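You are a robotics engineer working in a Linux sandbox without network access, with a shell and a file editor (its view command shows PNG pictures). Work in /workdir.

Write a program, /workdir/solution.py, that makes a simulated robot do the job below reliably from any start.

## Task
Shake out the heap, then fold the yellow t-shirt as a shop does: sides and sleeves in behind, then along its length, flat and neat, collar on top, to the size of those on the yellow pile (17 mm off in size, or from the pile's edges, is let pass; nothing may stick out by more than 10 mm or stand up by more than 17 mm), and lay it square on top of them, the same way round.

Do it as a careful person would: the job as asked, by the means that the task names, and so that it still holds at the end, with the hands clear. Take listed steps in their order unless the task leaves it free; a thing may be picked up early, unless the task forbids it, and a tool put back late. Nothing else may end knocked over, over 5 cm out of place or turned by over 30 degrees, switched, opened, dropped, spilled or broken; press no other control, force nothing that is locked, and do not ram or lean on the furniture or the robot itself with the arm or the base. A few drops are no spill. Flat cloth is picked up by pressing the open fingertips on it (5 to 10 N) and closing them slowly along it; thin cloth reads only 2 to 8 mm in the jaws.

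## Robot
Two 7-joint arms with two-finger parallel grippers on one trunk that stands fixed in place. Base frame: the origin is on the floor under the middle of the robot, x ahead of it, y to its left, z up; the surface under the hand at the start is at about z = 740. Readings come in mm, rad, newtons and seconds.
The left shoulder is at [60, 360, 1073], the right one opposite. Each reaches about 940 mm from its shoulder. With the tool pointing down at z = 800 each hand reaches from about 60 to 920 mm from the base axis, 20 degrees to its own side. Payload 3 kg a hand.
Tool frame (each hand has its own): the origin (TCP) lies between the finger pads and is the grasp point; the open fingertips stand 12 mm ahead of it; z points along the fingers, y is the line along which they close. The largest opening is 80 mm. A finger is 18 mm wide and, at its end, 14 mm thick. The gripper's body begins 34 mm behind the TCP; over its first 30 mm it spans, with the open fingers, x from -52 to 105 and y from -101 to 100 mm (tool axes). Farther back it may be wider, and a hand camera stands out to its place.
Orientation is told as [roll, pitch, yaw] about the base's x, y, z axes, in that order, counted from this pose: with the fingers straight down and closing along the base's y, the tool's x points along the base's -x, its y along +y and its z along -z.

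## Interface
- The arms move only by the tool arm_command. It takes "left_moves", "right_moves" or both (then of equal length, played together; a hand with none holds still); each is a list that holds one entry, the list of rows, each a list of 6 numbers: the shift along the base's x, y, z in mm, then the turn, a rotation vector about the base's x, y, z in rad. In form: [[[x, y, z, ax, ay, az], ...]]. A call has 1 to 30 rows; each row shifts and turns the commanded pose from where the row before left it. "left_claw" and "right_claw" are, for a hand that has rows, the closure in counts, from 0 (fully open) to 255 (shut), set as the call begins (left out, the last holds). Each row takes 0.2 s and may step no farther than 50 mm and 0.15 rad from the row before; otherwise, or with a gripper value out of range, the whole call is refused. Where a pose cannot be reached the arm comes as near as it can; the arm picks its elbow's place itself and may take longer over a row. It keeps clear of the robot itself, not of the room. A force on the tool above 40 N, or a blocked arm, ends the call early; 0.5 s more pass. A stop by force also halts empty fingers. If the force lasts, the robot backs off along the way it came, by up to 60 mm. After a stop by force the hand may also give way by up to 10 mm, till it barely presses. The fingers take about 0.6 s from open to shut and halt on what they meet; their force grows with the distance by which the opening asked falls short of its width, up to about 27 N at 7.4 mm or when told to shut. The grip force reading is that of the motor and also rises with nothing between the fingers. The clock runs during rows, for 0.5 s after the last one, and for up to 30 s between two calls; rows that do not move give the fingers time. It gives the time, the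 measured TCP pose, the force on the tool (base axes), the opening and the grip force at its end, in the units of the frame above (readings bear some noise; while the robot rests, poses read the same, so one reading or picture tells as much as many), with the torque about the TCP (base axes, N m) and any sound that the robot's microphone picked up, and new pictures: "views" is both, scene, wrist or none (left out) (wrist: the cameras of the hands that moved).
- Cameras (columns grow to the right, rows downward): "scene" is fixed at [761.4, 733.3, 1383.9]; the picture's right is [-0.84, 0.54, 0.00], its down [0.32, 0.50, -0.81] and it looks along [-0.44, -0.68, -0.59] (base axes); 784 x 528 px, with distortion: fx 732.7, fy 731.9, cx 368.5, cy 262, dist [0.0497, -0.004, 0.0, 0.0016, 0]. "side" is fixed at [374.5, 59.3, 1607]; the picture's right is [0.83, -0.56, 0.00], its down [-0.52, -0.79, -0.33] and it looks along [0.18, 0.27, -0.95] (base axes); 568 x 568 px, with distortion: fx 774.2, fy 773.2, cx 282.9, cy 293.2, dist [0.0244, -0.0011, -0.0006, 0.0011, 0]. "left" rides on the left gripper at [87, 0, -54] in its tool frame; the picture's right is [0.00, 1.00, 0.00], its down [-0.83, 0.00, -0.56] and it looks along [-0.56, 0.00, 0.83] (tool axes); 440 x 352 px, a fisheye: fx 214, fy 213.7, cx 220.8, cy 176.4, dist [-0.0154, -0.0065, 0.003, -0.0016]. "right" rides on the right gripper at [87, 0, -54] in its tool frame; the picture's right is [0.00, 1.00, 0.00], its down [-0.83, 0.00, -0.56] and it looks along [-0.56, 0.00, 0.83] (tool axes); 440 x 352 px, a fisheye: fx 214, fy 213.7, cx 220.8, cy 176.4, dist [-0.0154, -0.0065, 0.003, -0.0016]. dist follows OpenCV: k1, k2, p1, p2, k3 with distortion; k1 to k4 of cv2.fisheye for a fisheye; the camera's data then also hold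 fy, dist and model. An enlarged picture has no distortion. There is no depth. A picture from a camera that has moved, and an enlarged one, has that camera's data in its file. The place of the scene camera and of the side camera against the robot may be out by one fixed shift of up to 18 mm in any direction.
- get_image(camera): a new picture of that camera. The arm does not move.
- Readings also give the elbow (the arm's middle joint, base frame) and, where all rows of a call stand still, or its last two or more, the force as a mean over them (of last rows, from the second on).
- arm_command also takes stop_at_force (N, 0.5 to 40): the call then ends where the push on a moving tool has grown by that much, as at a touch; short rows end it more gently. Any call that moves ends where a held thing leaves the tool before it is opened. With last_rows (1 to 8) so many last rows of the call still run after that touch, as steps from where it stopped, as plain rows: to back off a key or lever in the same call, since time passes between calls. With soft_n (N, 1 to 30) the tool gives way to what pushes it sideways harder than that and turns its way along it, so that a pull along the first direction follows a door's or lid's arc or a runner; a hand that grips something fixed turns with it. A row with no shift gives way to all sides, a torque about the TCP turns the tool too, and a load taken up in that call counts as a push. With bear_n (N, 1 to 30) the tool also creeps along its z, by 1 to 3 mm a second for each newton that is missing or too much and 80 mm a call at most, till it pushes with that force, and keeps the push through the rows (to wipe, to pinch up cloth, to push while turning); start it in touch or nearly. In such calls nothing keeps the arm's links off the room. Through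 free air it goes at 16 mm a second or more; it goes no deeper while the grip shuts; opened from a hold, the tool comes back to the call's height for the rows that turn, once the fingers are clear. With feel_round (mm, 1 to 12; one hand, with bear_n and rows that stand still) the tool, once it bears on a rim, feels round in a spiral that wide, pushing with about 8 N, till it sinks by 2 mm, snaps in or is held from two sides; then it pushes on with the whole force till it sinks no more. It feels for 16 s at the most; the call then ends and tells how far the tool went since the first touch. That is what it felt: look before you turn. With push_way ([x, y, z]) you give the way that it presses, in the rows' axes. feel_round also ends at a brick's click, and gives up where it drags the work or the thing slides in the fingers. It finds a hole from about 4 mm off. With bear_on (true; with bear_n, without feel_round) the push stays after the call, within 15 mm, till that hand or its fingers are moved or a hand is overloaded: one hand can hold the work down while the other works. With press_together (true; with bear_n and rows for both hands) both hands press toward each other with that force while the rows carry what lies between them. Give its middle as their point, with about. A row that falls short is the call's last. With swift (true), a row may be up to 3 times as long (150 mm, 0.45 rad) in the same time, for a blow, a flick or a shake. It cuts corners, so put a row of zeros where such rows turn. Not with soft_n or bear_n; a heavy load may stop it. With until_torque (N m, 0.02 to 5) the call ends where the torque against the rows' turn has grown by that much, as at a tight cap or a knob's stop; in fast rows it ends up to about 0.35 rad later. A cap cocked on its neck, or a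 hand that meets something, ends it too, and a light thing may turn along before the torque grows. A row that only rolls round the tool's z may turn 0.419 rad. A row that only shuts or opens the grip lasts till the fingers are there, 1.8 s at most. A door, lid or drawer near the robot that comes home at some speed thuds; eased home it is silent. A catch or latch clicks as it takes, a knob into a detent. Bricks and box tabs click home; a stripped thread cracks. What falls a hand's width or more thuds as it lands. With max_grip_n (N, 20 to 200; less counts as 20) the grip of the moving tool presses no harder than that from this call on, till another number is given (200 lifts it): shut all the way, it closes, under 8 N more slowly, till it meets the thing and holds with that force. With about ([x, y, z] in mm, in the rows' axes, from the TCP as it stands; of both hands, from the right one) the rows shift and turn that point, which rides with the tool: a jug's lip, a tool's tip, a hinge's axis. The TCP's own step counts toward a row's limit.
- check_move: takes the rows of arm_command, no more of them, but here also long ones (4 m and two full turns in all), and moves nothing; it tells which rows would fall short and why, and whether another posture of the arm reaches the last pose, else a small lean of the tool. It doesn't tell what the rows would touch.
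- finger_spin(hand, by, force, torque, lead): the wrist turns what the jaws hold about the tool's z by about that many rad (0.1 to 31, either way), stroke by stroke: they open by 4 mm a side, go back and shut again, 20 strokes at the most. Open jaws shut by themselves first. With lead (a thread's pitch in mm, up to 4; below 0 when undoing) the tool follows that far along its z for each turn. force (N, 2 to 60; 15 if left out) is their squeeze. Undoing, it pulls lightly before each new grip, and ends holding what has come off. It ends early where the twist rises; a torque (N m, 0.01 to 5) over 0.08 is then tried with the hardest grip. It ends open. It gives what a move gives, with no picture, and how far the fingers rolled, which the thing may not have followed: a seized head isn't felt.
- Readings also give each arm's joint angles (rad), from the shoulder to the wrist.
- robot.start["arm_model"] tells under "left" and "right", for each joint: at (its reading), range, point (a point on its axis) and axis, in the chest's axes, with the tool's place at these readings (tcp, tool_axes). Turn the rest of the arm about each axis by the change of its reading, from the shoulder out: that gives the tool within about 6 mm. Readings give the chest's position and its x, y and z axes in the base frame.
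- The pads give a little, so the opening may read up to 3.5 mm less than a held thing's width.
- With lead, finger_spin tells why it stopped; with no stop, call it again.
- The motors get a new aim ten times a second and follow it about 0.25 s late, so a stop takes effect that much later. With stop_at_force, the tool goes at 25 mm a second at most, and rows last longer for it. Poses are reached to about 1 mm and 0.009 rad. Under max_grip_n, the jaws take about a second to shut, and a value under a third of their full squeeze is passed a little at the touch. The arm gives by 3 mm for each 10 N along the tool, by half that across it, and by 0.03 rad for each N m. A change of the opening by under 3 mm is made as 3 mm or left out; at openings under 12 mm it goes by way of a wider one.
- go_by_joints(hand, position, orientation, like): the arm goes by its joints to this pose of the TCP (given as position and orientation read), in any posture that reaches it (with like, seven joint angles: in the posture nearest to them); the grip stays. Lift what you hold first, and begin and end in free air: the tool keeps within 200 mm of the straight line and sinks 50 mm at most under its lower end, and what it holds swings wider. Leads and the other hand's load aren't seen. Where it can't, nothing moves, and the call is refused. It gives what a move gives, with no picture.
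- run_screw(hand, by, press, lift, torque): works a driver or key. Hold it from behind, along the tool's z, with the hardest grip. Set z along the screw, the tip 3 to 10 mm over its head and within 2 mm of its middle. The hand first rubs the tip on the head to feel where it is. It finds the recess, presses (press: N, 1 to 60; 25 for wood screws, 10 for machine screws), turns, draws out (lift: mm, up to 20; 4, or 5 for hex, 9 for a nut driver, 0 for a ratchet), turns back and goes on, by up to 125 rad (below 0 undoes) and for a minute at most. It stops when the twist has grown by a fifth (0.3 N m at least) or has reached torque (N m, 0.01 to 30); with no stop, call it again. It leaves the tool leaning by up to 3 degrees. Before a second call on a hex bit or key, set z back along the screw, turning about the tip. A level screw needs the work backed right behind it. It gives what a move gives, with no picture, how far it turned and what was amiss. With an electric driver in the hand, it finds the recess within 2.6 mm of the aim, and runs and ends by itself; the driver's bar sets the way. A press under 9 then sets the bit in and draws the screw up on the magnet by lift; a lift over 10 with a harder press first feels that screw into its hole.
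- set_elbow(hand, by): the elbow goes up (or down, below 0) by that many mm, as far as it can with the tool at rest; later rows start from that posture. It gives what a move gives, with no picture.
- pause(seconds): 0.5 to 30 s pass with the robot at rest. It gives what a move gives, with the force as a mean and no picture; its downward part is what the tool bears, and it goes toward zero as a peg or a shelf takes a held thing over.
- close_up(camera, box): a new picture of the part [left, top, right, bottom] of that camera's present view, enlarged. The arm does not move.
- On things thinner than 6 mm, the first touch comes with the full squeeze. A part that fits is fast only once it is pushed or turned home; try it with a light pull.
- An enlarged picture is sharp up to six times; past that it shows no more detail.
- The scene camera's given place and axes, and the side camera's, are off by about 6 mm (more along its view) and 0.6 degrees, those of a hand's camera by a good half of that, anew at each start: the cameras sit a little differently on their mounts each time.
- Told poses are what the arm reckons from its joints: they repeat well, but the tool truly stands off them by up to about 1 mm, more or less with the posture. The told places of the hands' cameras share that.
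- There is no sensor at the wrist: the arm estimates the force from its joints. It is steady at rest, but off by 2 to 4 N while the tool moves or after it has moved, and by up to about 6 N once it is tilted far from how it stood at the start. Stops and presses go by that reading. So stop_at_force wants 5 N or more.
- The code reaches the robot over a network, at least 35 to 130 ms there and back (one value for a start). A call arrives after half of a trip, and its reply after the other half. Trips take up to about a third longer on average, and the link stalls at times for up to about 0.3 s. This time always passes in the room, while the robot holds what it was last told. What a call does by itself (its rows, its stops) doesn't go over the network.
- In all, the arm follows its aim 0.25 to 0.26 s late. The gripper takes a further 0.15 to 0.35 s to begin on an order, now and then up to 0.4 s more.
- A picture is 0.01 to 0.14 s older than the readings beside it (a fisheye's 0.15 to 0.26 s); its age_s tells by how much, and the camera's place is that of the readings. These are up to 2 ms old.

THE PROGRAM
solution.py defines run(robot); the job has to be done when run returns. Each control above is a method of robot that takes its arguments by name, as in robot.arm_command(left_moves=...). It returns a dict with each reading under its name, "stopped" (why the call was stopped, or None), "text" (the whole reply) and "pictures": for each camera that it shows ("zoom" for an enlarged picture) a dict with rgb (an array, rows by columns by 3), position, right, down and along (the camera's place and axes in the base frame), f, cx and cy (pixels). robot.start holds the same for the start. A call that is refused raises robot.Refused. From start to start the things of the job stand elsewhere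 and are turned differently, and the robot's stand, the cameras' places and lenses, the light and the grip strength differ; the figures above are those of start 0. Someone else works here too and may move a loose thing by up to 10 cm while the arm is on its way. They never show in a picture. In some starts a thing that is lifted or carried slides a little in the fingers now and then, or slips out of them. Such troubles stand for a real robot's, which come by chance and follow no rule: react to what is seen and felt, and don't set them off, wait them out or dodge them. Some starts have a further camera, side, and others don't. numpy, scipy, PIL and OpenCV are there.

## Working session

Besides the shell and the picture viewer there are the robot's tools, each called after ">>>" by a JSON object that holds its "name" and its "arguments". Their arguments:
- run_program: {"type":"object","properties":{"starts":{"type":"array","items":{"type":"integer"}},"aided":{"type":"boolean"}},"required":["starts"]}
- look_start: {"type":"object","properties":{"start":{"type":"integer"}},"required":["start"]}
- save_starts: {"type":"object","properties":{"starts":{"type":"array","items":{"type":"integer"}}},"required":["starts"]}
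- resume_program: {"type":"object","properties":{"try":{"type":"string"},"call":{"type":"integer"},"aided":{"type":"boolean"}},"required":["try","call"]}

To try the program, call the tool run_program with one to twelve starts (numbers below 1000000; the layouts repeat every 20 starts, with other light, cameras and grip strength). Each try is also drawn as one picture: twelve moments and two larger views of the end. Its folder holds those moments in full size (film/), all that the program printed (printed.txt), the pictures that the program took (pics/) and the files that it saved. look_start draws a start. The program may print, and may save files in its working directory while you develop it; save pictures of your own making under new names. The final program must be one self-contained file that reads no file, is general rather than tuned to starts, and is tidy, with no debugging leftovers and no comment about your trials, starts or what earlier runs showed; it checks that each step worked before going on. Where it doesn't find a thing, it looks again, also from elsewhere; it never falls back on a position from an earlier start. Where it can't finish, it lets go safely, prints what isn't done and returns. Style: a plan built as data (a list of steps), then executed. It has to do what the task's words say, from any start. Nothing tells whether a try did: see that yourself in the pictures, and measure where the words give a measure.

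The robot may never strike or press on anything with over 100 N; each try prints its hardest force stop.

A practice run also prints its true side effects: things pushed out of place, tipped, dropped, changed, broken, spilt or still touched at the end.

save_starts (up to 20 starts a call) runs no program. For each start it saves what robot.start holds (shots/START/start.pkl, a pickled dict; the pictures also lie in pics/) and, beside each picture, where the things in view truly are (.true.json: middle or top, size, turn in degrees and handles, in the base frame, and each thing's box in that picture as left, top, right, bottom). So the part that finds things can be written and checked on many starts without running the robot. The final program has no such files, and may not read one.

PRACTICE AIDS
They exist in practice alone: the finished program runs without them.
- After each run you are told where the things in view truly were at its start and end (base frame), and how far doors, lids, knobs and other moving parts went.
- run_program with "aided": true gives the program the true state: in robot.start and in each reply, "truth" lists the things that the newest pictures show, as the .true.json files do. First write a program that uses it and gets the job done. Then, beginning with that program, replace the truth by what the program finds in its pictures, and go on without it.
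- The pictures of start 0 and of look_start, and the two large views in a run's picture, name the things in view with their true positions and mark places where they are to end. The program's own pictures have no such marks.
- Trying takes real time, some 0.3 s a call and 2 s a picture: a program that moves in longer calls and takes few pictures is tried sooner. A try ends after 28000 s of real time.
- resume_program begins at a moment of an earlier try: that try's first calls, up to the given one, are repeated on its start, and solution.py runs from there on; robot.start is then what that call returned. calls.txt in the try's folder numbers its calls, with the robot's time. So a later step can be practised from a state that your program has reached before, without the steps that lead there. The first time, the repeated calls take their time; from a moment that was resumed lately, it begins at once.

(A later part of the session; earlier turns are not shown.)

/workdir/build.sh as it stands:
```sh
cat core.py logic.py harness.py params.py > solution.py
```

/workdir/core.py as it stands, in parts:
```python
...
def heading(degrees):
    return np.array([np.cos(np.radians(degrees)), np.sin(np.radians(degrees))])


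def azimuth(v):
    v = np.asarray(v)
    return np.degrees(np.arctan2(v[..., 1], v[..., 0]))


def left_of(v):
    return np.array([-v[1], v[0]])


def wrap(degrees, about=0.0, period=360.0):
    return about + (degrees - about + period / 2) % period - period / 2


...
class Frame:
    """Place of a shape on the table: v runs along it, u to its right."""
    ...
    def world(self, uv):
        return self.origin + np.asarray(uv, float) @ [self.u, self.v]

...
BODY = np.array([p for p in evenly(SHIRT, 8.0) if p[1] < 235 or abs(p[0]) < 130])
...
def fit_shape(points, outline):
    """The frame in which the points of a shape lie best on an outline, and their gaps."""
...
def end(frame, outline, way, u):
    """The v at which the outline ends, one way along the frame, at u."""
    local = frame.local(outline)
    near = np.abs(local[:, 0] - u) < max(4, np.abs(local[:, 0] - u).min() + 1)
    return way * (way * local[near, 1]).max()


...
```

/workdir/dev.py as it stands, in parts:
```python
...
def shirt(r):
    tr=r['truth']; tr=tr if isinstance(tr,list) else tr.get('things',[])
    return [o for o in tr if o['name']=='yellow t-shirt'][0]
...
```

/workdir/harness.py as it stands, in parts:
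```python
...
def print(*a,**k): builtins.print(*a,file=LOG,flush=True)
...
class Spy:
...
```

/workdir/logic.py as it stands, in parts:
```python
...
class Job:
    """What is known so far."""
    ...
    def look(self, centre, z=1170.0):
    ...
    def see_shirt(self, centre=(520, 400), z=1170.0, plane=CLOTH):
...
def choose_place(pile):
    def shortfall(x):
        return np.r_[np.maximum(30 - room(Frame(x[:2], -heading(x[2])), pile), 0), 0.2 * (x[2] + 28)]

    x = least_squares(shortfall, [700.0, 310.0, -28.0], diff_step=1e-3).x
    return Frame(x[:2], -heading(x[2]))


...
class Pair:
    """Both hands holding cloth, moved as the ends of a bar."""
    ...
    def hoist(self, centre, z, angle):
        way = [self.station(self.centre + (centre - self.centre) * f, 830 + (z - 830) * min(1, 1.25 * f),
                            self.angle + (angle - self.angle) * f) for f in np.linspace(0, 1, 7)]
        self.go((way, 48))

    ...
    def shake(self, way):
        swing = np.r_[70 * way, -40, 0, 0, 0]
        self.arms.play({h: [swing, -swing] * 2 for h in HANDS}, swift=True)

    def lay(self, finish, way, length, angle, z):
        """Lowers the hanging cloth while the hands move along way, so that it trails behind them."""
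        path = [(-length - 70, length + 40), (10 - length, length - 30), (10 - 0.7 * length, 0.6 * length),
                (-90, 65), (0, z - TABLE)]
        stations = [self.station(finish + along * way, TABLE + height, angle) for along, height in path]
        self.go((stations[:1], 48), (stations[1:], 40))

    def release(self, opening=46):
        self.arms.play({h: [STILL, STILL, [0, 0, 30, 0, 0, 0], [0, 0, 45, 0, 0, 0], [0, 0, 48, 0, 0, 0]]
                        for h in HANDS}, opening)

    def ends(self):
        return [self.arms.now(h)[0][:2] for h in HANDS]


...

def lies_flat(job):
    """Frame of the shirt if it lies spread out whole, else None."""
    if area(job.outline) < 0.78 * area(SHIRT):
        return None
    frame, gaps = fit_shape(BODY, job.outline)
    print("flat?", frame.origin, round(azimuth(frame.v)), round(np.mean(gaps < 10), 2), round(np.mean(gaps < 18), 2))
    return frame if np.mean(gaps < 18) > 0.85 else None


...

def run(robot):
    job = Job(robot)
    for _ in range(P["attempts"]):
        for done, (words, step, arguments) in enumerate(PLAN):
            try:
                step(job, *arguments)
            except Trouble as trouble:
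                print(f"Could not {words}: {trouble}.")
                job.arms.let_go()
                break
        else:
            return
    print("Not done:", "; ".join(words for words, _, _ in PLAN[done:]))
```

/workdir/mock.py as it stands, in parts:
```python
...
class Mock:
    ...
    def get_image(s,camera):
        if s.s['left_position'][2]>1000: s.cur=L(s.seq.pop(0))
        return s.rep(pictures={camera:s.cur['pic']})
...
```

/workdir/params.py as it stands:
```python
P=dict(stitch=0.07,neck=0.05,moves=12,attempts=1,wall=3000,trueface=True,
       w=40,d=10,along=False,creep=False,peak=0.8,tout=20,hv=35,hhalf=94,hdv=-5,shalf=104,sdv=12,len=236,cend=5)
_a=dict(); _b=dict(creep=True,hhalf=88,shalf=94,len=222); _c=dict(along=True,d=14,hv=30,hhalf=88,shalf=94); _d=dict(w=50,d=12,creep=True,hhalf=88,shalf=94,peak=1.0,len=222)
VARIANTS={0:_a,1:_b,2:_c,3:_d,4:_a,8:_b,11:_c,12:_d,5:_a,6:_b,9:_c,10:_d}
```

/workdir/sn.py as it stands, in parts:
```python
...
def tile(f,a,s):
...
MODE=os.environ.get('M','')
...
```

View /workdir/tmp/m.png

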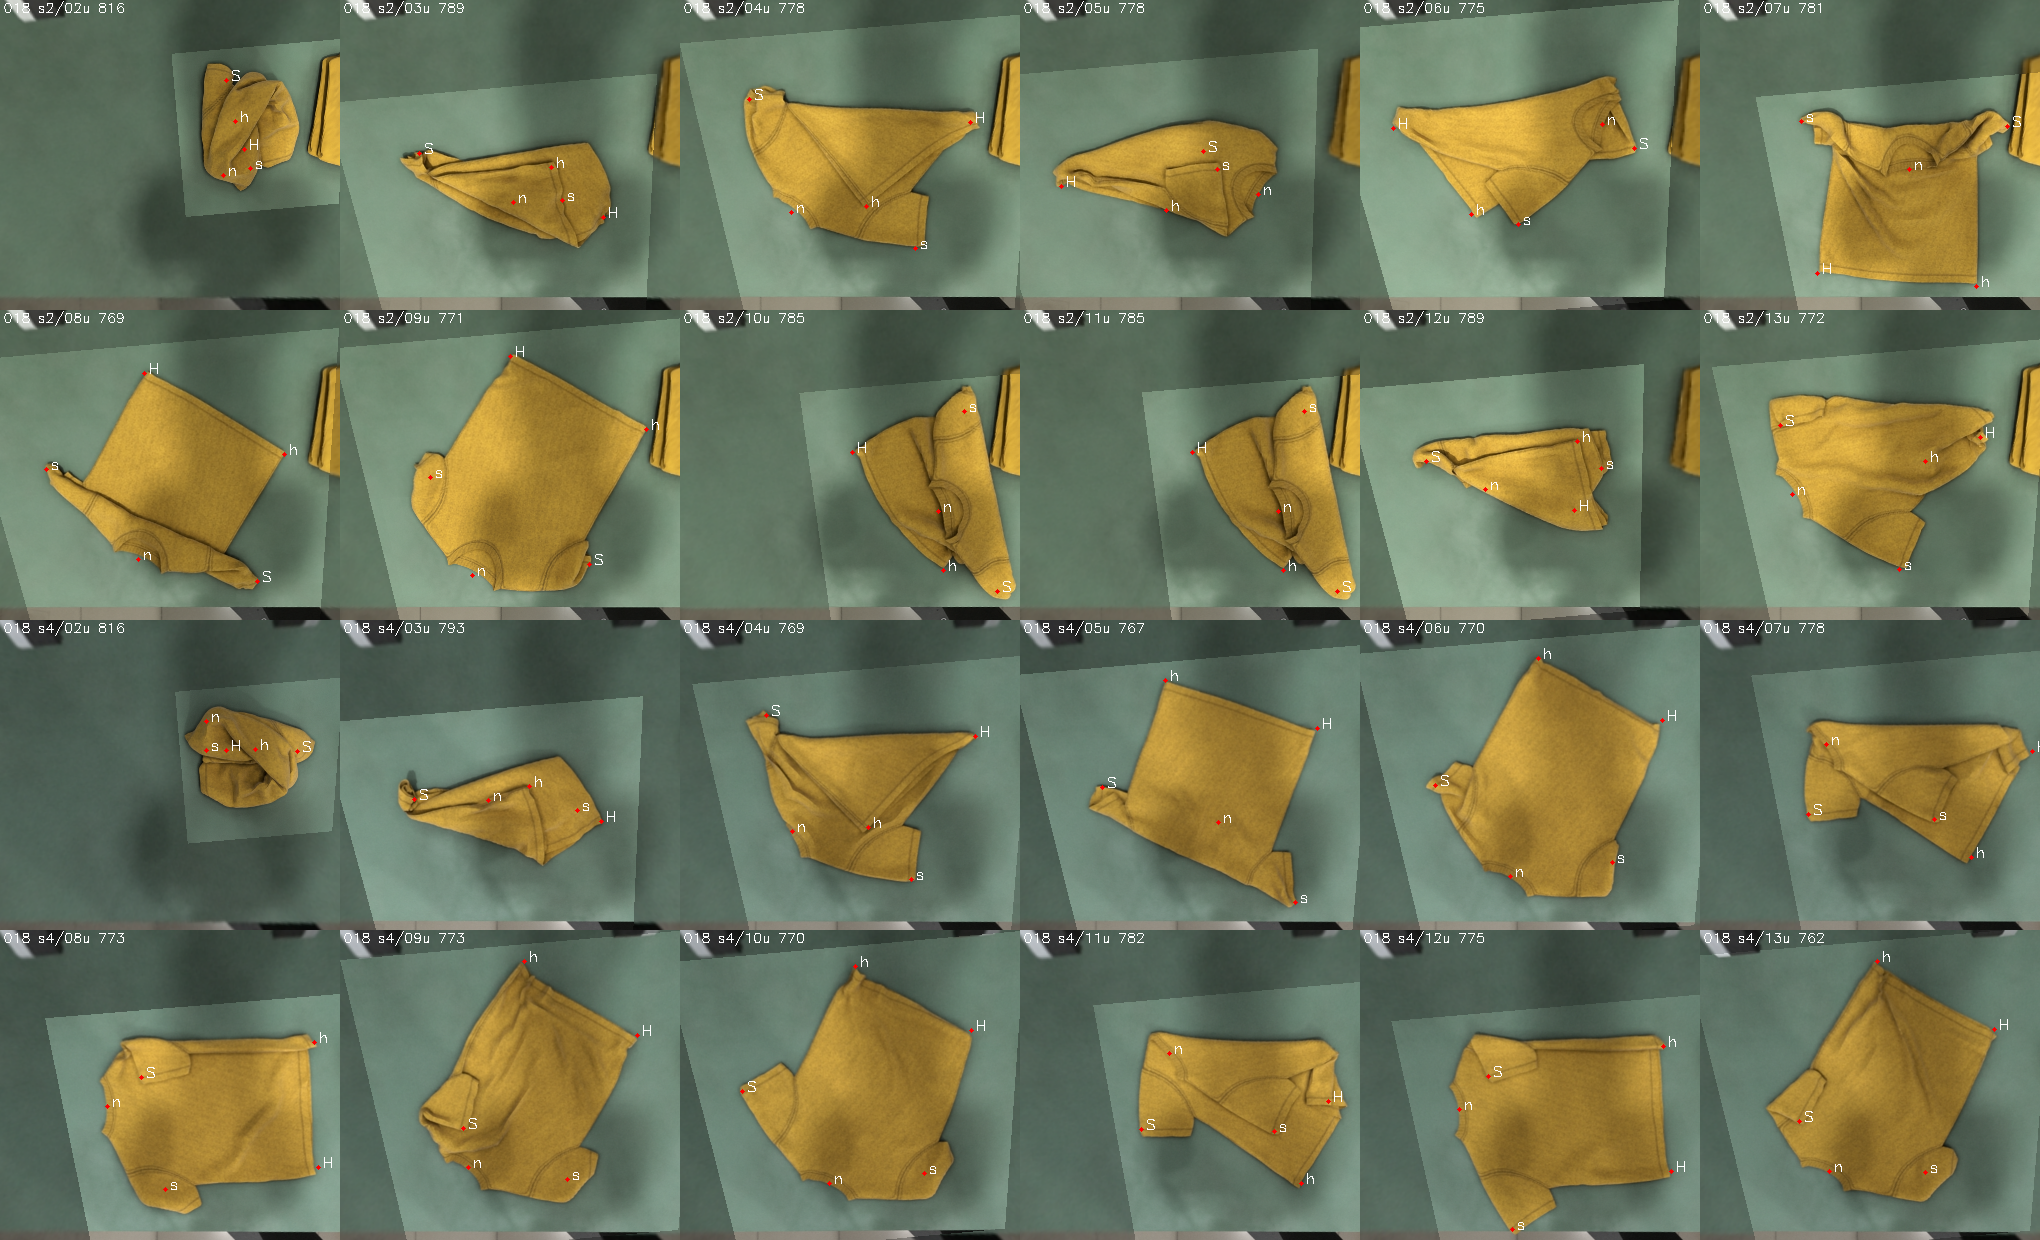

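```bash
cd /workdir; sed -n '/turn_sleeves/,$p' runs/018_start9/log.txt | cut -c1-200 | sed -n 8,50p; python3 - <<'E'
import pickle,numpy as np
exec(open('core.py').read())
d=pickle.load(open('runs/018_start0/snap_06u.pkl','rb')); print({k:v for k,v in d['truth'].items()}); print({k:v for k,v in d['pic'].items() if k!='rgb'})
E
```

```text
SNAP 7 u call 77 wall 1072 {'lies_open': 0.55, 'top_z': 780.0}
MOVE trail_hem [293.5  55.3] [694.5 156.6] area 0.58
REFUSED go_by_joints it found no way there; nothing moved
 [80 4s] t=178.8  right hand out of reach, : row 19 (row 19: the arm would meet the other arm; short by 17.0 mm and 0.105 rad) right joints allow a turn about the tool |r [636  99 912] F[-3 -1  1] o80
 [81 2s] t=179.6  right hand out of reach, : row 1 (row 1: the arm would meet the other arm; short by 17.0 mm and 0.087 rad) right joints allow a turn about the tool's |r [637  98 913] F[-2 -1  2] o80
 [82 1s] t=180.4  right hand out of reach, : row 1 (row 1: the arm would meet the other arm; short by 17.0 mm and 0.087 rad) right joints allow a turn about the tool's |r [637  98 913] F[-2 -1  2] o80
 [83 1s] t=181.3  right hand out of reach, : row 1 (row 1: the arm would meet the other arm; short by 17.0 mm and 0.087 rad) right joints allow a turn about the tool's |r [637  98 913] F[-2 -1  2] o80
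Trying again: a hand could not get over the cloth
 [84 1s] t=182.3 ] left hand out of reach, : row 1 (row 1: the arm would meet the other arm; short by 38.0 mm and 0.0 rad)  |l [269  53 892] F[-1 -1  0] o80.0 |r [637  99 930] F[-4  0  0] o80.0
 [85 1s] t=183.1 ] left hand out of reach, : row 1 (row 1: the arm would meet the other arm; short by 32.0 mm and 0.0 rad)  |l [269  53 898] F[-1 -2  0] o80.0 |r [637  98 930] F[-4  0  0] o80.0
 [86 1s] t=184.0 ] left hand out of reach, : row 1 (row 1: the arm would meet the other arm; short by 32.0 mm and 0.0 rad)  |l [269  53 898] F[-1 -2  0] o80.0 |r [637  98 930] F[-4  0  0] o80.0
 [87 1s] t=185.0 ] left hand out of reach, : row 1 (row 1: the arm would meet the other arm; short by 32.0 mm and 0.0 rad)  |l [269  53 898] F[-1 -2  0] o80.0 |r [636  98 930] F[-3  0  0] o80.0
 [88 1s] t=185.8  |l [269  53 898] F[-1 -2  0] o80.0 |r [636  98 930] F[-2  0  0] o80.0
 [89 1s] t=186.7  |l [269  53 898] F[-1 -2  0] o80.0 |r [636  98 930] F[-2  0  0] o80.0
SNAP 8 u call 93 wall 1103 {'lies_open': 0.55, 'top_z': 780.0}
hem? [602.6 279.2] -144 313 [0.2 0.3 0.1 0. ] -0.001
MOVE hang [296.   49.1] area 0.58
 [95 2s] t=200.0  |l [309  58 755] F[-2 -4  0] o52.0
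 [96 11s] t=201.7  |l [309  58 755] F[-1 -3  0] o0.0
Trying again: the fingers closed on nothing
 [97 13s] t=203.1  |l [309  58 755] F[-1 -3  0] o49.7
 [98 1s] t=204.5  |l [310  58 930] F[-2 -2 -1] o49.7 |r [ 330 -170 1000] F[-2 -1 -1] o80.0
 [99 1s] t=205.8  |l [309  59 930] F[-2 -2  0] o79.8 |r [ 330 -170 1000] F[-2  0  1] o80.0
 [100 1s] t=206.6  |l [309  59 930] F[-2 -2  0] o79.8 |r [ 330 -170 1000] F[-2  0  1] o80.0
SNAP 9 u call 103 wall 1143 {'lies_open': 0.55, 'top_z': 781.0}
MOVE hang [296.   47.2] area 0.58
 [105 3s] t=214.9  |l [308  57 753] F[-1 -1  2] o51.8
 [106 3s] t=216.5  |l [308  57 753] F[-1 -1  2] o0.0
Trying again: the fingers closed on nothing
 [107 2s] t=217.9  |l [308  57 753] F[-1 -1  2] o49.7
 [108 2s] t=219.4  |l [309  57 929] F[-2 -1 -1] o49.7 |r [ 331 -170 1000] F[-2 -1 -1] o80.0
 [109 1s] t=220.6  |l [309  57 929] F[-2 -1 -1] o79.8 |r [ 330 -170 1000] F[-3  0  1] o80.0
 [110 1s] t=221.4  |l [309  57 929] F[-2 -1 -1] o79.8 |r [ 330 -170 1000] F[-3  0  0] o80.0
SNAP 10 u call 113 wall 1164 {'lies_open': 0.55, 'top_z': 781.0}
MOVE hang [295.9  48. ] area 0.58
 [115 2s] t=230.0  |l [309  57 752] F[-1  0  1] o51.8
 [116 7s] t=231.5 stopped in row 1 (left hand): the force on the tool passed its limit at 40 N (the readings |l [309  57 752] F[-2  0  3] o0.0
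Trying again: the fingers closed on nothing
 [117 7s] t=232.9  |l [309  57 752] F[-2  0  1] o50.1
 [118 2s] t=234.4  |l [309  57 930] F[0 0 0] o50.1 |r [ 331 -170 1000] F[-3  0  1] o80.0
 [119 1s] t=235.6  |l [309  57 930] F[-1  0  0] o80.0 |r [ 330 -170 1000] F[-3  0  1] o80.0
 [120 1s] t=236.4  |l [309  57 930] F[-1  0  0] o80.0 |r [ 330 -170 1000] F[-3  0  1] o80.0
SNAP 11 u call 123 wall 1193 {'lies_open': 0.55, 'top_z': 780.0}
{'name': 'yellow t-shirt', 'centre': [509.0, 403.0, 744.0], 'corners': [[296.0, 317.0, 748.0], [632.0, 170.0, 742.0], [775.0, 412.0, 742.0], [504.0, 631.0, 750.0]], 'top_z': 766.0, 'own_corners': [[775.0, 412.0, 742.0], [633.0, 182.0, 742.0], [363.0, 298.0, 741.0], [523.0, 602.0, 741.0]], 'lies_open': 0.93, 'neck': [338.0, 504.0, 742.0]}
{'position': array([ 541.1,  401.6, 1249.4]), 'right': array([-0.088 ,  0.9962, -0.0033]), 'down': array([0.9649, 0.0861, 0.2481]), 'along': array([ 0.2475,  0.0187, -0.9687]), 'f': 214.0, 'cx': 220.8, 'cy': 176.4, 'fy': 213.7, 'dist': array([-0.0154, -0.0065,  0.003 , -0.0016]), 'model': 'fisheye', 'age_s': 0.193}
```

```bash
cd /workdir; grep -n "arm_model" dev.py exp.py lib0.py kin.py | head; python3 - <<'E'
import pickle,glob
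for f in sorted(glob.glob('/workdir/shots/*/start.pkl'),key=lambda f:int(f.split('/')[-2])):
    s=pickle.load(open(f,'rb')); print(f.split('/')[-2],s['chest position'],list(s['pictures']))
E
```

```text
kin.py:4:AM=pickle.load(open('/workdir/shots/0/start.pkl','rb'))['arm_model']
0 [-0.1, -0.0, 1072.9] ['scene', 'right', 'left', 'side']
1 [0.1, -0.1, 1073.0] ['scene', 'right', 'left', 'side']
2 [-0.0, 0.0, 1073.1] ['scene', 'right', 'left', 'side']
3 [-0.1, -0.0, 1073.0] ['scene', 'right', 'left', 'side']
4 [-0.0, -0.1, 1073.1] ['scene', 'right', 'left', 'side']
5 [0.2, 0.1, 1073.1] ['scene', 'right', 'left', 'side']
6 [0.0, 0.2, 1072.9] ['scene', 'right', 'left', 'side']
7 [-0.1, 0.0, 1073.0] ['scene', 'right', 'left', 'side']
8 [-0.1, 0.1, 1073.0] ['scene', 'right', 'left', 'side']
9 [-0.1, 0.0, 1072.9] ['scene', 'right', 'left', 'side']
10 [-0.1, 0.0, 1073.3] ['scene', 'right', 'left', 'side']
11 [-0.0, -0.1, 1072.9] ['scene', 'right', 'left', 'side']
12 [0.1, -0.0, 1073.0] ['scene', 'right', 'left', 'side']
13 [-0.0, -0.1, 1073.0] ['scene', 'right', 'left', 'side']
14 [0.1, 0.1, 1073.0] ['scene', 'right', 'left', 'side']
15 [0.2, -0.2, 1072.9] ['scene', 'right', 'left', 'side']
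16 [-0.0, 0.0, 1073.1] ['scene', 'right', 'left', 'side']
17 [0.1, 0.0, 1073.1] ['scene', 'right', 'left', 'side']
18 [0.1, 0.1, 1073.1] ['scene', 'right', 'left', 'side']
19 [-0.1, -0.1, 1072.8] ['scene', 'right', 'left', 'side']
```

```bash
cd /workdir; cp logic.py old/logic_018.py; cp core.py old/core_018.py; python3 - <<'E'
s=open('logic.py').read()
s=s.replace('''def lies_flat(job):''','''def shoulder_grips(job, shirt):
    return [shirt.world([u, end(shirt, job.outline, 1, u) - P["shd"]]) for u in (P["shu"], -P["shu"])]


def lay_by_shoulders(job, left, right):
    """Shakes the shirt by its shoulders, so that the sleeves fall free, and lays it in its place."""
    place = job.place
    angle = wrap(azimuth(place.u), 90)
    line = left - right if P["shalong"] else left_of(left - right)
    pair = Pair(job, left, right, [line] * 2, angle, 44)
    pair.hoist(place.world([0, 40]), 1195, angle)
    pair.shake(place.v)
    job.robot.get_image(camera="scene")
    pair.lay(place.world([0, 390]), place.v, 390, angle, 757)
    pair.release(44)
    return "smoothed", *pair.ends()


def lies_flat(job):''')
open('logic.py','w').write(s)
h=open('harness.py').read()
h=h.replace("def run(robot):\n","""def run(robot):
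    if 'arm_model' not in robot.start: robot.start['arm_model']=pickle.load(open('/workdir/shots/0/start.pkl','rb'))['arm_model']
    if P.get('exp'):
        print('clock',time.time())
        try: experiment(Job(Spy(robot)))
        except Exception: print(traceback.format_exc())
        print('clock',time.time()); return
""")
open('harness.py','w').write(h)
E
cat > expt.py <<'E'
def true_pile(job):
    job.look(np.array([600.,130.])); o=job.robot.pile; job.pile=Frame(o['centre'][:2],heading(o['yaw']+90)); job.place=choose_place(job.pile); print('pile',job.pile.origin)
def experiment(job):
    true_pile(job)
    x=job.pile.origin[0]
    job.see_shirt(); shirt=fit_shape(BODY,job.outline)[0]
    P.update(dict(shu=125,shalong=True,shd=16) if x>690 else dict(shu=125,shalong=False,shd=12) if x>620 else dict(shu=102,shalong=True,shd=16)); print(P)
    lay_by_shoulders(job,*shoulder_grips(job,shirt))
    job.see_shirt()
E
echo 'cat core.py logic.py harness.py expt.py params.py > solution.py' > build.sh; echo "P['exp']=True" >> params.py; sh build.sh; for s in 0 3 5 8 12; do python3 -c "
import pickle;d=pickle.load(open('runs/018_start$s/snap_01pile.pkl','rb'));print($s,d['pile'])"; done
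```

```text
0 (array([693.3041188 ,  13.91725739]), array([0.85965826, 0.51086952]))
3 (array([568.77002878, -40.62209238]), array([0.9934522 , 0.11424849]))
5 (array([600.10753976, -55.69754285]), array([0.99999744, 0.00226265]))
8 (array([587.46271344, -13.37339521]), array([ 0.90968478, -0.41529942]))
12 (array([705.7934682 , -32.23974123]), array([0.91128659, 0.41177269]))
```

```bash
cd /workdir; sed -i 's/if x>620 else/if x>580 else/' expt.py; sh build.sh
```

```text
(no output)
```

>>> {"name": "resume_program", "arguments": {"try": "018_start0", "call": 65, "aided": true}}

```text
start 0: the program ran to its end; ended at 170 s after 21 calls; force stops 0; side effects: none; picture: runs/019_start0/film.png
truly, at the start (base frame, mm): yellow t-shirt middle [595.0, 261.0, 767.0], its own corners (two of the hem, then the upper outer ends) [[605.0, 256.0, 741.0], [572.0, 305.0, 741.0], [550.0, 339.0, 742.0], [645.0, 184.0, 741.0]], the middle of its top edge [599.0, 369.0, 743.0], 25% lying open; folded yellow t-shirt middle [695.0, 14.0, 771.0], turned -60.0 degrees
truly, at the end (base frame, mm): yellow t-shirt middle [502.0, 393.0, 745.0], its own corners (two of the hem, then the upper outer ends) [[772.0, 421.0, 750.0], [629.0, 155.0, 752.0], [367.0, 302.0, 741.0], [483.0, 522.0, 741.0]], the middle of its top edge [331.0, 486.0, 742.0], 90% lying open
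```

>>> {"name": "resume_program", "arguments": {"try": "018_start8", "call": 65, "aided": true}}

```text
start 8: the program ran to its end; ended at 182 s after 21 calls; force stops 0; side effects: none; picture: runs/020_start8/film.png
truly, at the start (base frame, mm): yellow t-shirt middle [602.0, 277.0, 767.0], its own corners (two of the hem, then the upper outer ends) [[611.0, 283.0, 741.0], [552.0, 278.0, 741.0], [512.0, 276.0, 742.0], [694.0, 283.0, 741.0]], the middle of its top edge [510.0, 333.0, 743.0], 24% lying open; folded yellow t-shirt middle [582.0, -11.0, 771.0], turned -115.0 degrees; folded yellow t-shirt middle [591.0, -6.0, 750.0], turned -118.0 degrees
truly, at the end (base frame, mm): yellow t-shirt middle [489.0, 401.0, 745.0], its own corners (two of the hem, then the upper outer ends) [[763.0, 425.0, 743.0], [603.0, 160.0, 745.0], [307.0, 301.0, 741.0], [483.0, 586.0, 741.0]], the middle of its top edge [327.0, 504.0, 742.0], 92% lying open; folded yellow t-shirt middle [582.0, -11.0, 771.0], turned -115.0 degrees; folded yellow t-shirt middle [591.0, -6.0, 750.0], turned -118.0 degrees
```

>>> {"name": "resume_program", "arguments": {"try": "018_start3", "call": 65, "aided": true}}

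```text
start 3: the program ran to its end; ended at 165 s after 15 calls; force stops 0; side effects: child tee is still touched; picture: runs/021_start3/film.png
truly, at the start (base frame, mm): yellow t-shirt middle [596.0, 288.0, 767.0], its own corners (two of the hem, then the upper outer ends) [[599.0, 298.0, 741.0], [558.0, 255.0, 741.0], [530.0, 227.0, 742.0], [661.0, 353.0, 741.0]], the middle of its top edge [490.0, 268.0, 743.0], 25% lying open; folded yellow t-shirt middle [568.0, -47.0, 771.0], turned -83.0 degrees; folded yellow t-shirt middle [580.0, -38.0, 750.0], turned -86.0 degrees
truly, at the end (base frame, mm): yellow t-shirt middle [517.0, 368.0, 809.0], its own corners (two of the hem, then the upper outer ends) [[767.0, 408.0, 751.0], [603.0, 147.0, 742.0], [337.0, 343.0, 780.0], [479.0, 488.0, 825.0]], the middle of its top edge [409.0, 415.0, 922.0], 64% lying open
```

```bash
cd /workdir; cat runs/019_start0/log.txt runs/020_start8/log.txt runs/021_start3/log.txt | cut -c1-330; python3 - <<'E'
exec(open('sn.py').read().split("MODE=os")[0]); MODE=''
T=[tile(f,[220,820,100,720],1.0) for f in sorted(glob.glob('runs/019*/snap_02*')+glob.glob('runs/020*/snap_02*'))]
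S=[cv2.resize(cv2.imread(f),(620,418)) for f in sorted(glob.glob('runs/019*/pics/*scene.png')+glob.glob('runs/020*/pics/*scene.png')) if '000_' not in f][-2:]
cv2.imwrite('tmp/m.png',np.vstack([np.hstack(T),np.hstack(S)]))
E
```

```text
clock 1798405262.9137914
 [1 1s] t=131.5  |l [ 605  408 1169] F[ 1  0 -1] o79.7 |r [ 330 -170 1000] F[ 0 -1  1] o80.0
pile [695.  14.]
 [4 1s] t=135.6  |l [ 642  113 1170] F[0 0 1] o79.7 |r [ 330 -170 1000] F[ 0 -2  1] o80.0
SNAP 1 x call 7 wall 11 {'lies_open': 0.93, 'top_z': 766.0}
{'stitch': 0.07, 'neck': 0.05, 'moves': 12, 'attempts': 1, 'wall': 3000, 'trueface': True, 'w': 40, 'd': 10, 'along': False, 'creep': False, 'peak': 0.8, 'tout': 20, 'hv': 35, 'hhalf': 94, 'hdv': -5, 'shalf': 104, 'sdv': 12, 'len': 236, 'cend': 5, 'exp': True, 'shu': 125, 'shalong': True, 'shd': 16}
 [10 8s] t=146.5  |l [429 586 755] F[0 1 7] o43.7 |r [298 374 755] F[1 0 3] o44.0
 [11 28s] t=149.1  |l [429 585 755] F[ 0 -2  4] o3.4 |r [298 374 755] F[2 3 3] o2.5
 [12 55s] t=154.0  |l [ 723  400 1195] F[-1 -1 -1] o3.4 |r [ 595  184 1196] F[1 2 0] o2.5
 [13 22s] t=155.8  |l [ 723  399 1192] F[ 0 -2 -2] o3.4 |r [ 596  184 1194] F[0 1 0] o2.5
 [15 53s] t=160.2  |l [422 579 759] F[ 0 -1  0] o3.4 |r [294 364 758] F[1 2 0] o2.5
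 [16 21s] t=162.4 stopped in row 5 (left hand): the arm was blocked (arm near the other arm); the commanded  |l [424 578 796] F[ 1 -1  3] o43.4 |r [294 365 797] F[-2  1  4] o43.4
 [17 1s] t=163.3 stopped in row 2 (left hand): the arm was blocked (arm near the other arm); the commanded  |l [424 578 813] F[ 2 -1  3] o80.0 |r [292 365 814] F[-3  1  3] o80.0
SNAP 2 x call 21 wall 218 {'lies_open': 0.9, 'top_z': 767.0}
clock 1798405480.8662302
clock 1798406410.308168
 [1 1s] t=140.0  |l [ 605  408 1170] F[ 1  0 -1] o80.1 |r [ 331 -170 1000] F[0 0 0] o79.9
pile [582. -11.]
 [4 1s] t=142.8  |l [ 641  112 1170] F[1 2 0] o80.1 |r [ 330 -170 1000] F[ 0  0 -1] o79.9
SNAP 1 x call 7 wall 10 {'lies_open': 0.91, 'top_z': 776.0}
{'stitch': 0.07, 'neck': 0.05, 'moves': 12, 'attempts': 1, 'wall': 3000, 'trueface': True, 'w': 40, 'd': 10, 'along': False, 'creep': False, 'peak': 0.8, 'tout': 20, 'hv': 35, 'hhalf': 94, 'hdv': -5, 'shalf': 104, 'sdv': 12, 'len': 236, 'cend': 5, 'exp': True, 'shu': 125, 'shalong': False, 'shd': 12}
 [10 6s] t=155.0  |l [434 575 755] F[1 0 4] o44.0 |r [308 358 755] F[0 0 1] o44.0
 [11 15s] t=156.9  |l [434 574 754] F[2 0 3] o2.6 |r [308 358 755] F[0 0 2] o3.1
 [12 34s] t=160.9  |l [ 725  399 1194] F[1 1 0] o2.6 |r [ 594  186 1194] F[ 1  1 -1] o3.1
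 [13 25s] t=163.8  |l [ 724  399 1195] F[1 1 0] o2.6 |r [ 596  184 1195] F[1 2 0] o2.9
 [15 38s] t=169.1  |l [424 578 758] F[0 1 2] o2.6 |r [296 364 757] F[-1  2  2] o2.9
 [16 15s] t=172.4  |l [424 578 880] F[1 1 0] o44.2 |r [295 365 879] F[0 2 0] o43.5
 [17 1s] t=173.7  |l [424 578 880] F[1 1 0] o80.1 |r [295 365 880] F[0 1 0] o79.6
SNAP 2 x call 21 wall 170 {'lies_open': 0.92, 'top_z': 765.0}
clock 1798406580.2916424
clock 1798407214.8139737
 [1 1s] t=138.5  |l [ 605  407 1170] F[0 0 0] o80.0 |r [ 330 -170 1000] F[0 1 2] o79.6
pile [568. -47.]
 [4 2s] t=142.7  |l [ 641  112 1170] F[ 0 -1  1] o80.0 |r [ 330 -170 1000] F[-1  1  2] o79.6
SNAP 1 x call 7 wall 11 {'lies_open': 0.92, 'top_z': 771.0}
{'stitch': 0.07, 'neck': 0.05, 'moves': 12, 'attempts': 1, 'wall': 3000, 'trueface': True, 'w': 40, 'd': 10, 'along': False, 'creep': False, 'peak': 0.8, 'tout': 20, 'hv': 35, 'hhalf': 94, 'hdv': -5, 'shalf': 104, 'sdv': 12, 'len': 236, 'cend': 5, 'exp': True, 'shu': 102, 'shalong': True, 'shd': 16}
 [10 8s] t=154.8  |l [413 539 755] F[ 0 -1  3] o43.9 |r [307 366 755] F[-1  0  4] o43.5
 [11 29s] t=160.4  |l [413 539 755] F[-1 -2  4] o3.0 |r [307 366 755] F[2 2 3] o3.2
 [12 15s] t=162.4  right hand out of reach, : row 4 (row 4: the arm would meet the other arm; short by 4.0 mm and 0.0 rad)  |l [469 509 915] F[-1 -2 -1] o3.0 |r [362 336 912] F[1 3 0] o3.2
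 [13 7s] t=163.6  right hand out of reach, : row 1 (row 1: the arm would meet the other arm; short by 20.0 mm and 0.0 rad)  |l [482 503 934] F[-2 -3 -2] o3.0 |r [365 334 918] F[0 2 0] o3.2
 [14 4s] t=164.3  right hand out of reach, : row 1 (row 1: the arm would meet the other arm; short by 12.0 mm and 0.0 rad)  |l [488 500 944] F[-3 -4 -1] o3.0 |r [369 332 924] F[2 3 1] o3.2
 [15 3s] t=165.1  right hand out of reach, : row 1 (row 1: the arm would meet the other arm; short by 7.0 mm and 0.0 rad)  |l [488 500 944] F[-2 -3 -2] o3.0 |r [372 330 931] F[ 2  3 -1] o3.2
Traceback (most recent call last):
  File "solution.py", line 1009, in run
    try: experiment(Job(Spy(robot)))
         ~~~~~~~~~~^^^^^^^^^^^^^^^^^
  File "solution.py", line 1024, in experiment
    lay_by_shoulders(job,*shoulder_grips(job,shirt))
    ~~~~~~~~~~~~~~~~^^^^^^^^^^^^^^^^^^^^^^^^^^^^^^^^
  File "solution.py", line 725, in lay_by_shoulders
    pair.hoist(place.world([0, 40]), 1195, angle)
    ~~~~~~~~~~^^^^^^^^^^^^^^^^^^^^^^^^^^^^^^^^^^^
  File "solution.py", line 593, in hoist
    self.go((way, 48))
    ~~~~~~~^^^^^^^^^^^
  File "solution.py", line 587, in go
    need(self.arms.move(*legs), "the hands were stopped on their way")
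    ~~~~^^^^^^^^^^^^^^^^^^^^^^^^^^^^^^^^^^^^^^^^^^^^^^^^^^^^^^^^^^^^^^
  File "solution.py", line 31, in need
    raise Trouble(why)
<run_path>.Trouble: the hands were stopped on their way

clock 1798407298.7192461
```

View /workdir/tmp/m.png

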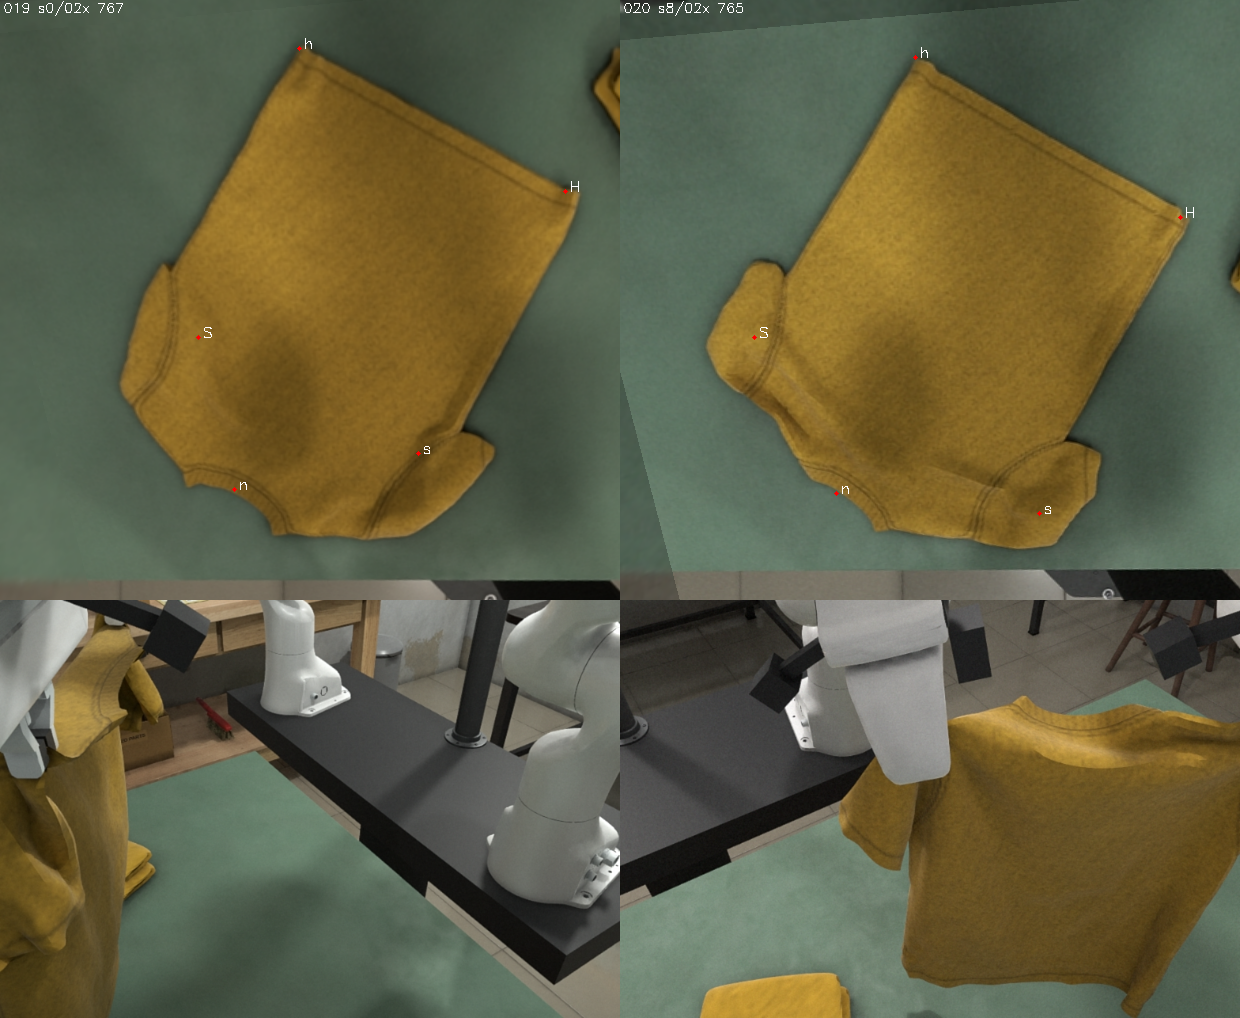

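```bash
cd /workdir; python3 - <<'E'
import re,glob
for s in (0,1,12,10,11,5,8,6,3):
    L=open(f'/workdir/runs/018_start{s}/log.txt').read().split('\n')
    i=max(k for k,l in enumerate(L) if l.startswith('MOVE lay_flat')); c=[l for l in L[i:] if '|l' in l and '|r' in l]
    print(s,'lay',c[1][c[1].index('|'):],'  END',c[4][c[4].index('|'):])
for s in (0,1,12,10,11,5,8,6,3):
    L=open(f'/workdir/runs/018_start{s}/log.txt').read().split('\n')
    i=max(k for k,l in enumerate(L) if l.startswith('prof')); c=[l for l in L[i:] if '|l' in l and '|r' in l]
    print(s,'len',c[1][c[1].index('|'):],'  END',c[2][c[2].index('|'):])
for s in (0,1,12,10,11,5,8,6,3):
    L=open(f'/workdir/runs/018_start{s}/log.txt').read().split('\n')
    i=max(k for k,l in enumerate(L) if l.startswith('pile error')); c=[l for l in L[i:] if '|l' in l and '|r' in l]
    print(s,'stack',c[1][c[1].index('|'):],'  END',c[3][c[3].index('|'):])
E
grep -hE "out of reach|stopped in|REFUSED" runs/018_start{0,1,3,5,6,8,10,11,12}/log.txt | cut -c1-220
```

```text
0 lay |l [718 447 755] F[-1 -2  3] o3.7 |r [571 196 755] F[2 1 3] o2.2   END |l [754 404 758] F[ 1 -2  2] o3.7 |r [604 156 758] F[1 2 1] o2.2
1 lay |l [726 456 755] F[1 0 2] o3.4 |r [609 200 755] F[0 1 3] o3.1   END |l [755 403 758] F[0 0 0] o3.4 |r [604 155 757] F[0 1 1] o3.1
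12 lay |l [709 446 755] F[ 0 -2  5] o6.2 |r [558 206 755] F[0 4 4] o2.5   END |l [755 404 758] F[-2 -3  1] o5.6 |r [605 157 758] F[-1  4  2] o2.5
10 lay |l [697 421 755] F[2 0 3] o3.5 |r [544 186 755] F[1 2 1] o2.2   END |l [744 410 758] F[-1  0  2] o3.5 |r [593 164 758] F[0 3 0] o2.2
11 lay |l [710 453 755] F[-2  0  5] o3.0 |r [596 198 755] F[ 2 -1  2] o2.3   END |l [754 404 758] F[-1 -1  1] o3.0 |r [606 156 759] F[1 2 2] o2.3
5 lay |l [766 398 755] F[-2 -4  4] o3.0 |r [620 171 755] F[-1  2  2] o3.2   END |l [757 401 758] F[-4 -5 -1] o3.0 |r [610 155 760] F[0 6 0] o3.2
8 lay |l [763 408 755] F[-1 -2  4] o3.2 |r [587 184 755] F[2 3 2] o3.2   END |l [757 399 757] F[-1 -1  0] o3.2 |r [611 153 759] F[ 2  5 -1] o3.2
6 lay |l [714 418 756] F[-1 -4  1] o5.9 |r [619 148 755] F[2 4 2] o3.2   END |l [756 404 757] F[-3 -2 -3] o3.2 |r [606 156 758] F[ 3  3 -2] o3.2
3 lay |l [700 464 755] F[1 0 5] o3.0 |r [612 206 755] F[0 2 4] o3.5   END |l [755 402 757] F[-3  0  0] o3.0 |r [605 156 758] F[1 2 0] o3.5
0 len |l [742 342 758] F[0 2 0] o3.4 |r [682 229 760] F[-1  0  4] o1.9   END |l [392 534 779] F[1 1 2] o3.4 |r [328 417 780] F[0 2 0] o1.9
1 len |l [716 353 758] F[1 2 1] o3.1 |r [661 238 760] F[ 3 -1  3] o2.1   END |l [392 518 779] F[ 1  2 -2] o2.9 |r [332 398 778] F[ 0  0 -1] o2.1
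12 len |l [703 338 759] F[ 2 -1  5] o4.8 |r [644 225 759] F[-1  1  5] o3.1   END |l [359 522 779] F[ 1 -2  2] o4.8 |r [297 404 780] F[-3  1  2] o3.1
10 len |l [702 348 759] F[ 2 -1  6] o4.5 |r [637 239 758] F[ 1 -1  0] o3.0   END |l [369 546 778] F[0 2 1] o4.5 |r [302 432 781] F[0 1 1] o3.0
11 len |l [730 331 758] F[0 1 3] o2.3 |r [666 218 759] F[0 0 1] o2.0   END |l [429 502 779] F[ 2 -1  2] o2.3 |r [364 386 781] F[1 0 2] o2.0
5 len |l [736 326 758] F[-4  0  2] o4.6 |r [673 215 760] F[-3 -1  3] o3.2   END |l [429 503 780] F[ 0 -2  0] o4.6 |r [362 386 779] F[-2 -1  0] o3.2
8 len |l [712 338 758] F[2 0 0] o3.6 |r [652 224 760] F[0 0 4] o3.7   END |l [381 520 780] F[1 0 0] o3.6 |r [316 402 779] F[0 1 0] o3.7
6 len |l [703 331 758] F[-1  0  1] o3.4 |r [638 220 759] F[2 0 1] o2.9   END |l [384 522 780] F[0 0 0] o3.4 |r [316 406 780] F[ 3  1 -2] o2.9
3 len |l [708 335 758] F[ 2 -1  2] o4.1 |r [648 222 759] F[-1 -1  3] o3.5   END |l [376 516 779] F[0 1 1] o4.1 |r [312 398 779] F[-2  0  0] o3.5
0 stack |l [556 443 762] F[ 1 -2  4] o7.4 |r [498 330 763] F[0 0 6] o7.1   END |l [ 775  138 1035] F[ 0  1 -2] o6.5 |r [ 842   27 1034] F[0 0 1] o6.5
1 stack |l [546 434 762] F[2 0 4] o3.6 |r [492 318 764] F[ 0 -1  3] o8.4   END |l [ 799  -10 1035] F[ 1  1 -2] o3.6 |r [ 792 -138 1035] F[0 0 0] o8.4
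12 stack |l [512 440 762] F[-1  0  7] o7.6 |r [452 328 763] F[0 2 5] o7.0   END |l [ 804   81 1035] F[ 1 -1  1] o7.0 |r [ 855  -36 1033] F[-1 -1  0] o6.4
10 stack |l [519 458 762] F[0 1 7] o7.5 |r [453 348 762] F[-1  2  4] o6.8   END |l [ 873  100 1037] F[ 2  0 -1] o7.0 |r [ 868  -27 1036] F[0 0 0] o6.5
11 stack |l [564 432 763] F[1 0 9] o6.3 |r [504 320 763] F[1 0 5] o6.6   END |l [ 830   34 1034] F[ 0 -1 -1] o5.9 |r [ 847  -94 1034] F[ 2 -1  0] o5.9
5 stack |l [559 427 762] F[0 0 6] o6.1 |r [497 316 762] F[-1 -1  3] o7.2   END |l [ 735    8 1035] F[1 0 2] o5.9 |r [ 736 -122 1036] F[-1 -1  0] o7.0
8 stack |l [533 436 762] F[2 1 4] o6.1 |r [470 325 763] F[-1  2  6] o6.5   END |l [ 736  -11 1036] F[1 0 0] o6.1 |r [ 683 -129 1034] F[-1  1 -2] o6.1
6 stack |l [530 433 762] F[ 0 -2  4] o5.8 |r [466 323 763] F[4 0 0] o5.9   END |l [ 864   -9 1035] F[-2 -2  1] o4.9 |r [ 833 -134 1034] F[ 2  0 -2] o5.8
3 stack |l [515 441 762] F[-1 -2  5] o7.6 |r [459 326 763] F[-2  0  6] o7.1   END |l [ 694   39 1036] F[1 0 0] o7.4 |r [ 709  -90 1035] F[-1  1  0] o6.9
 [68 17s] t=154.5 stopped in row 6 (right hand): the force on the tool changed by as much as was asked; the  |l [ 672  528 1128] F[-2 -5 -1] o7.4 |r [ 456  168 1131] F[ 0  4 -1] o4.0
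 [68 13s] t=148.6 stopped in row 6 (right hand): the force on the tool changed by as much as was asked; the  |l [ 390  608 1187] F[ 1 -1  1] o2.5 |r [ 390  201 1189] F[ 1  2 -1] o4.0
 [82 19s] t=181.2 stopped in row 7 (left hand): the force on the tool changed by as much as was asked; the c |l [ 670  549 1128] F[-1 -2 -1] o2.8 |r [ 436  165 1130] F[ 1  2 -1] o4.2
 [29 36s] t=57.1 stopped in row 7 (left hand): the force on the tool changed by as much as was asked; the c |l [ 389  597 1187] F[ 0 -3  0] o5.0 |r [ 391  152 1189] F[1 3 1] o4.3
```

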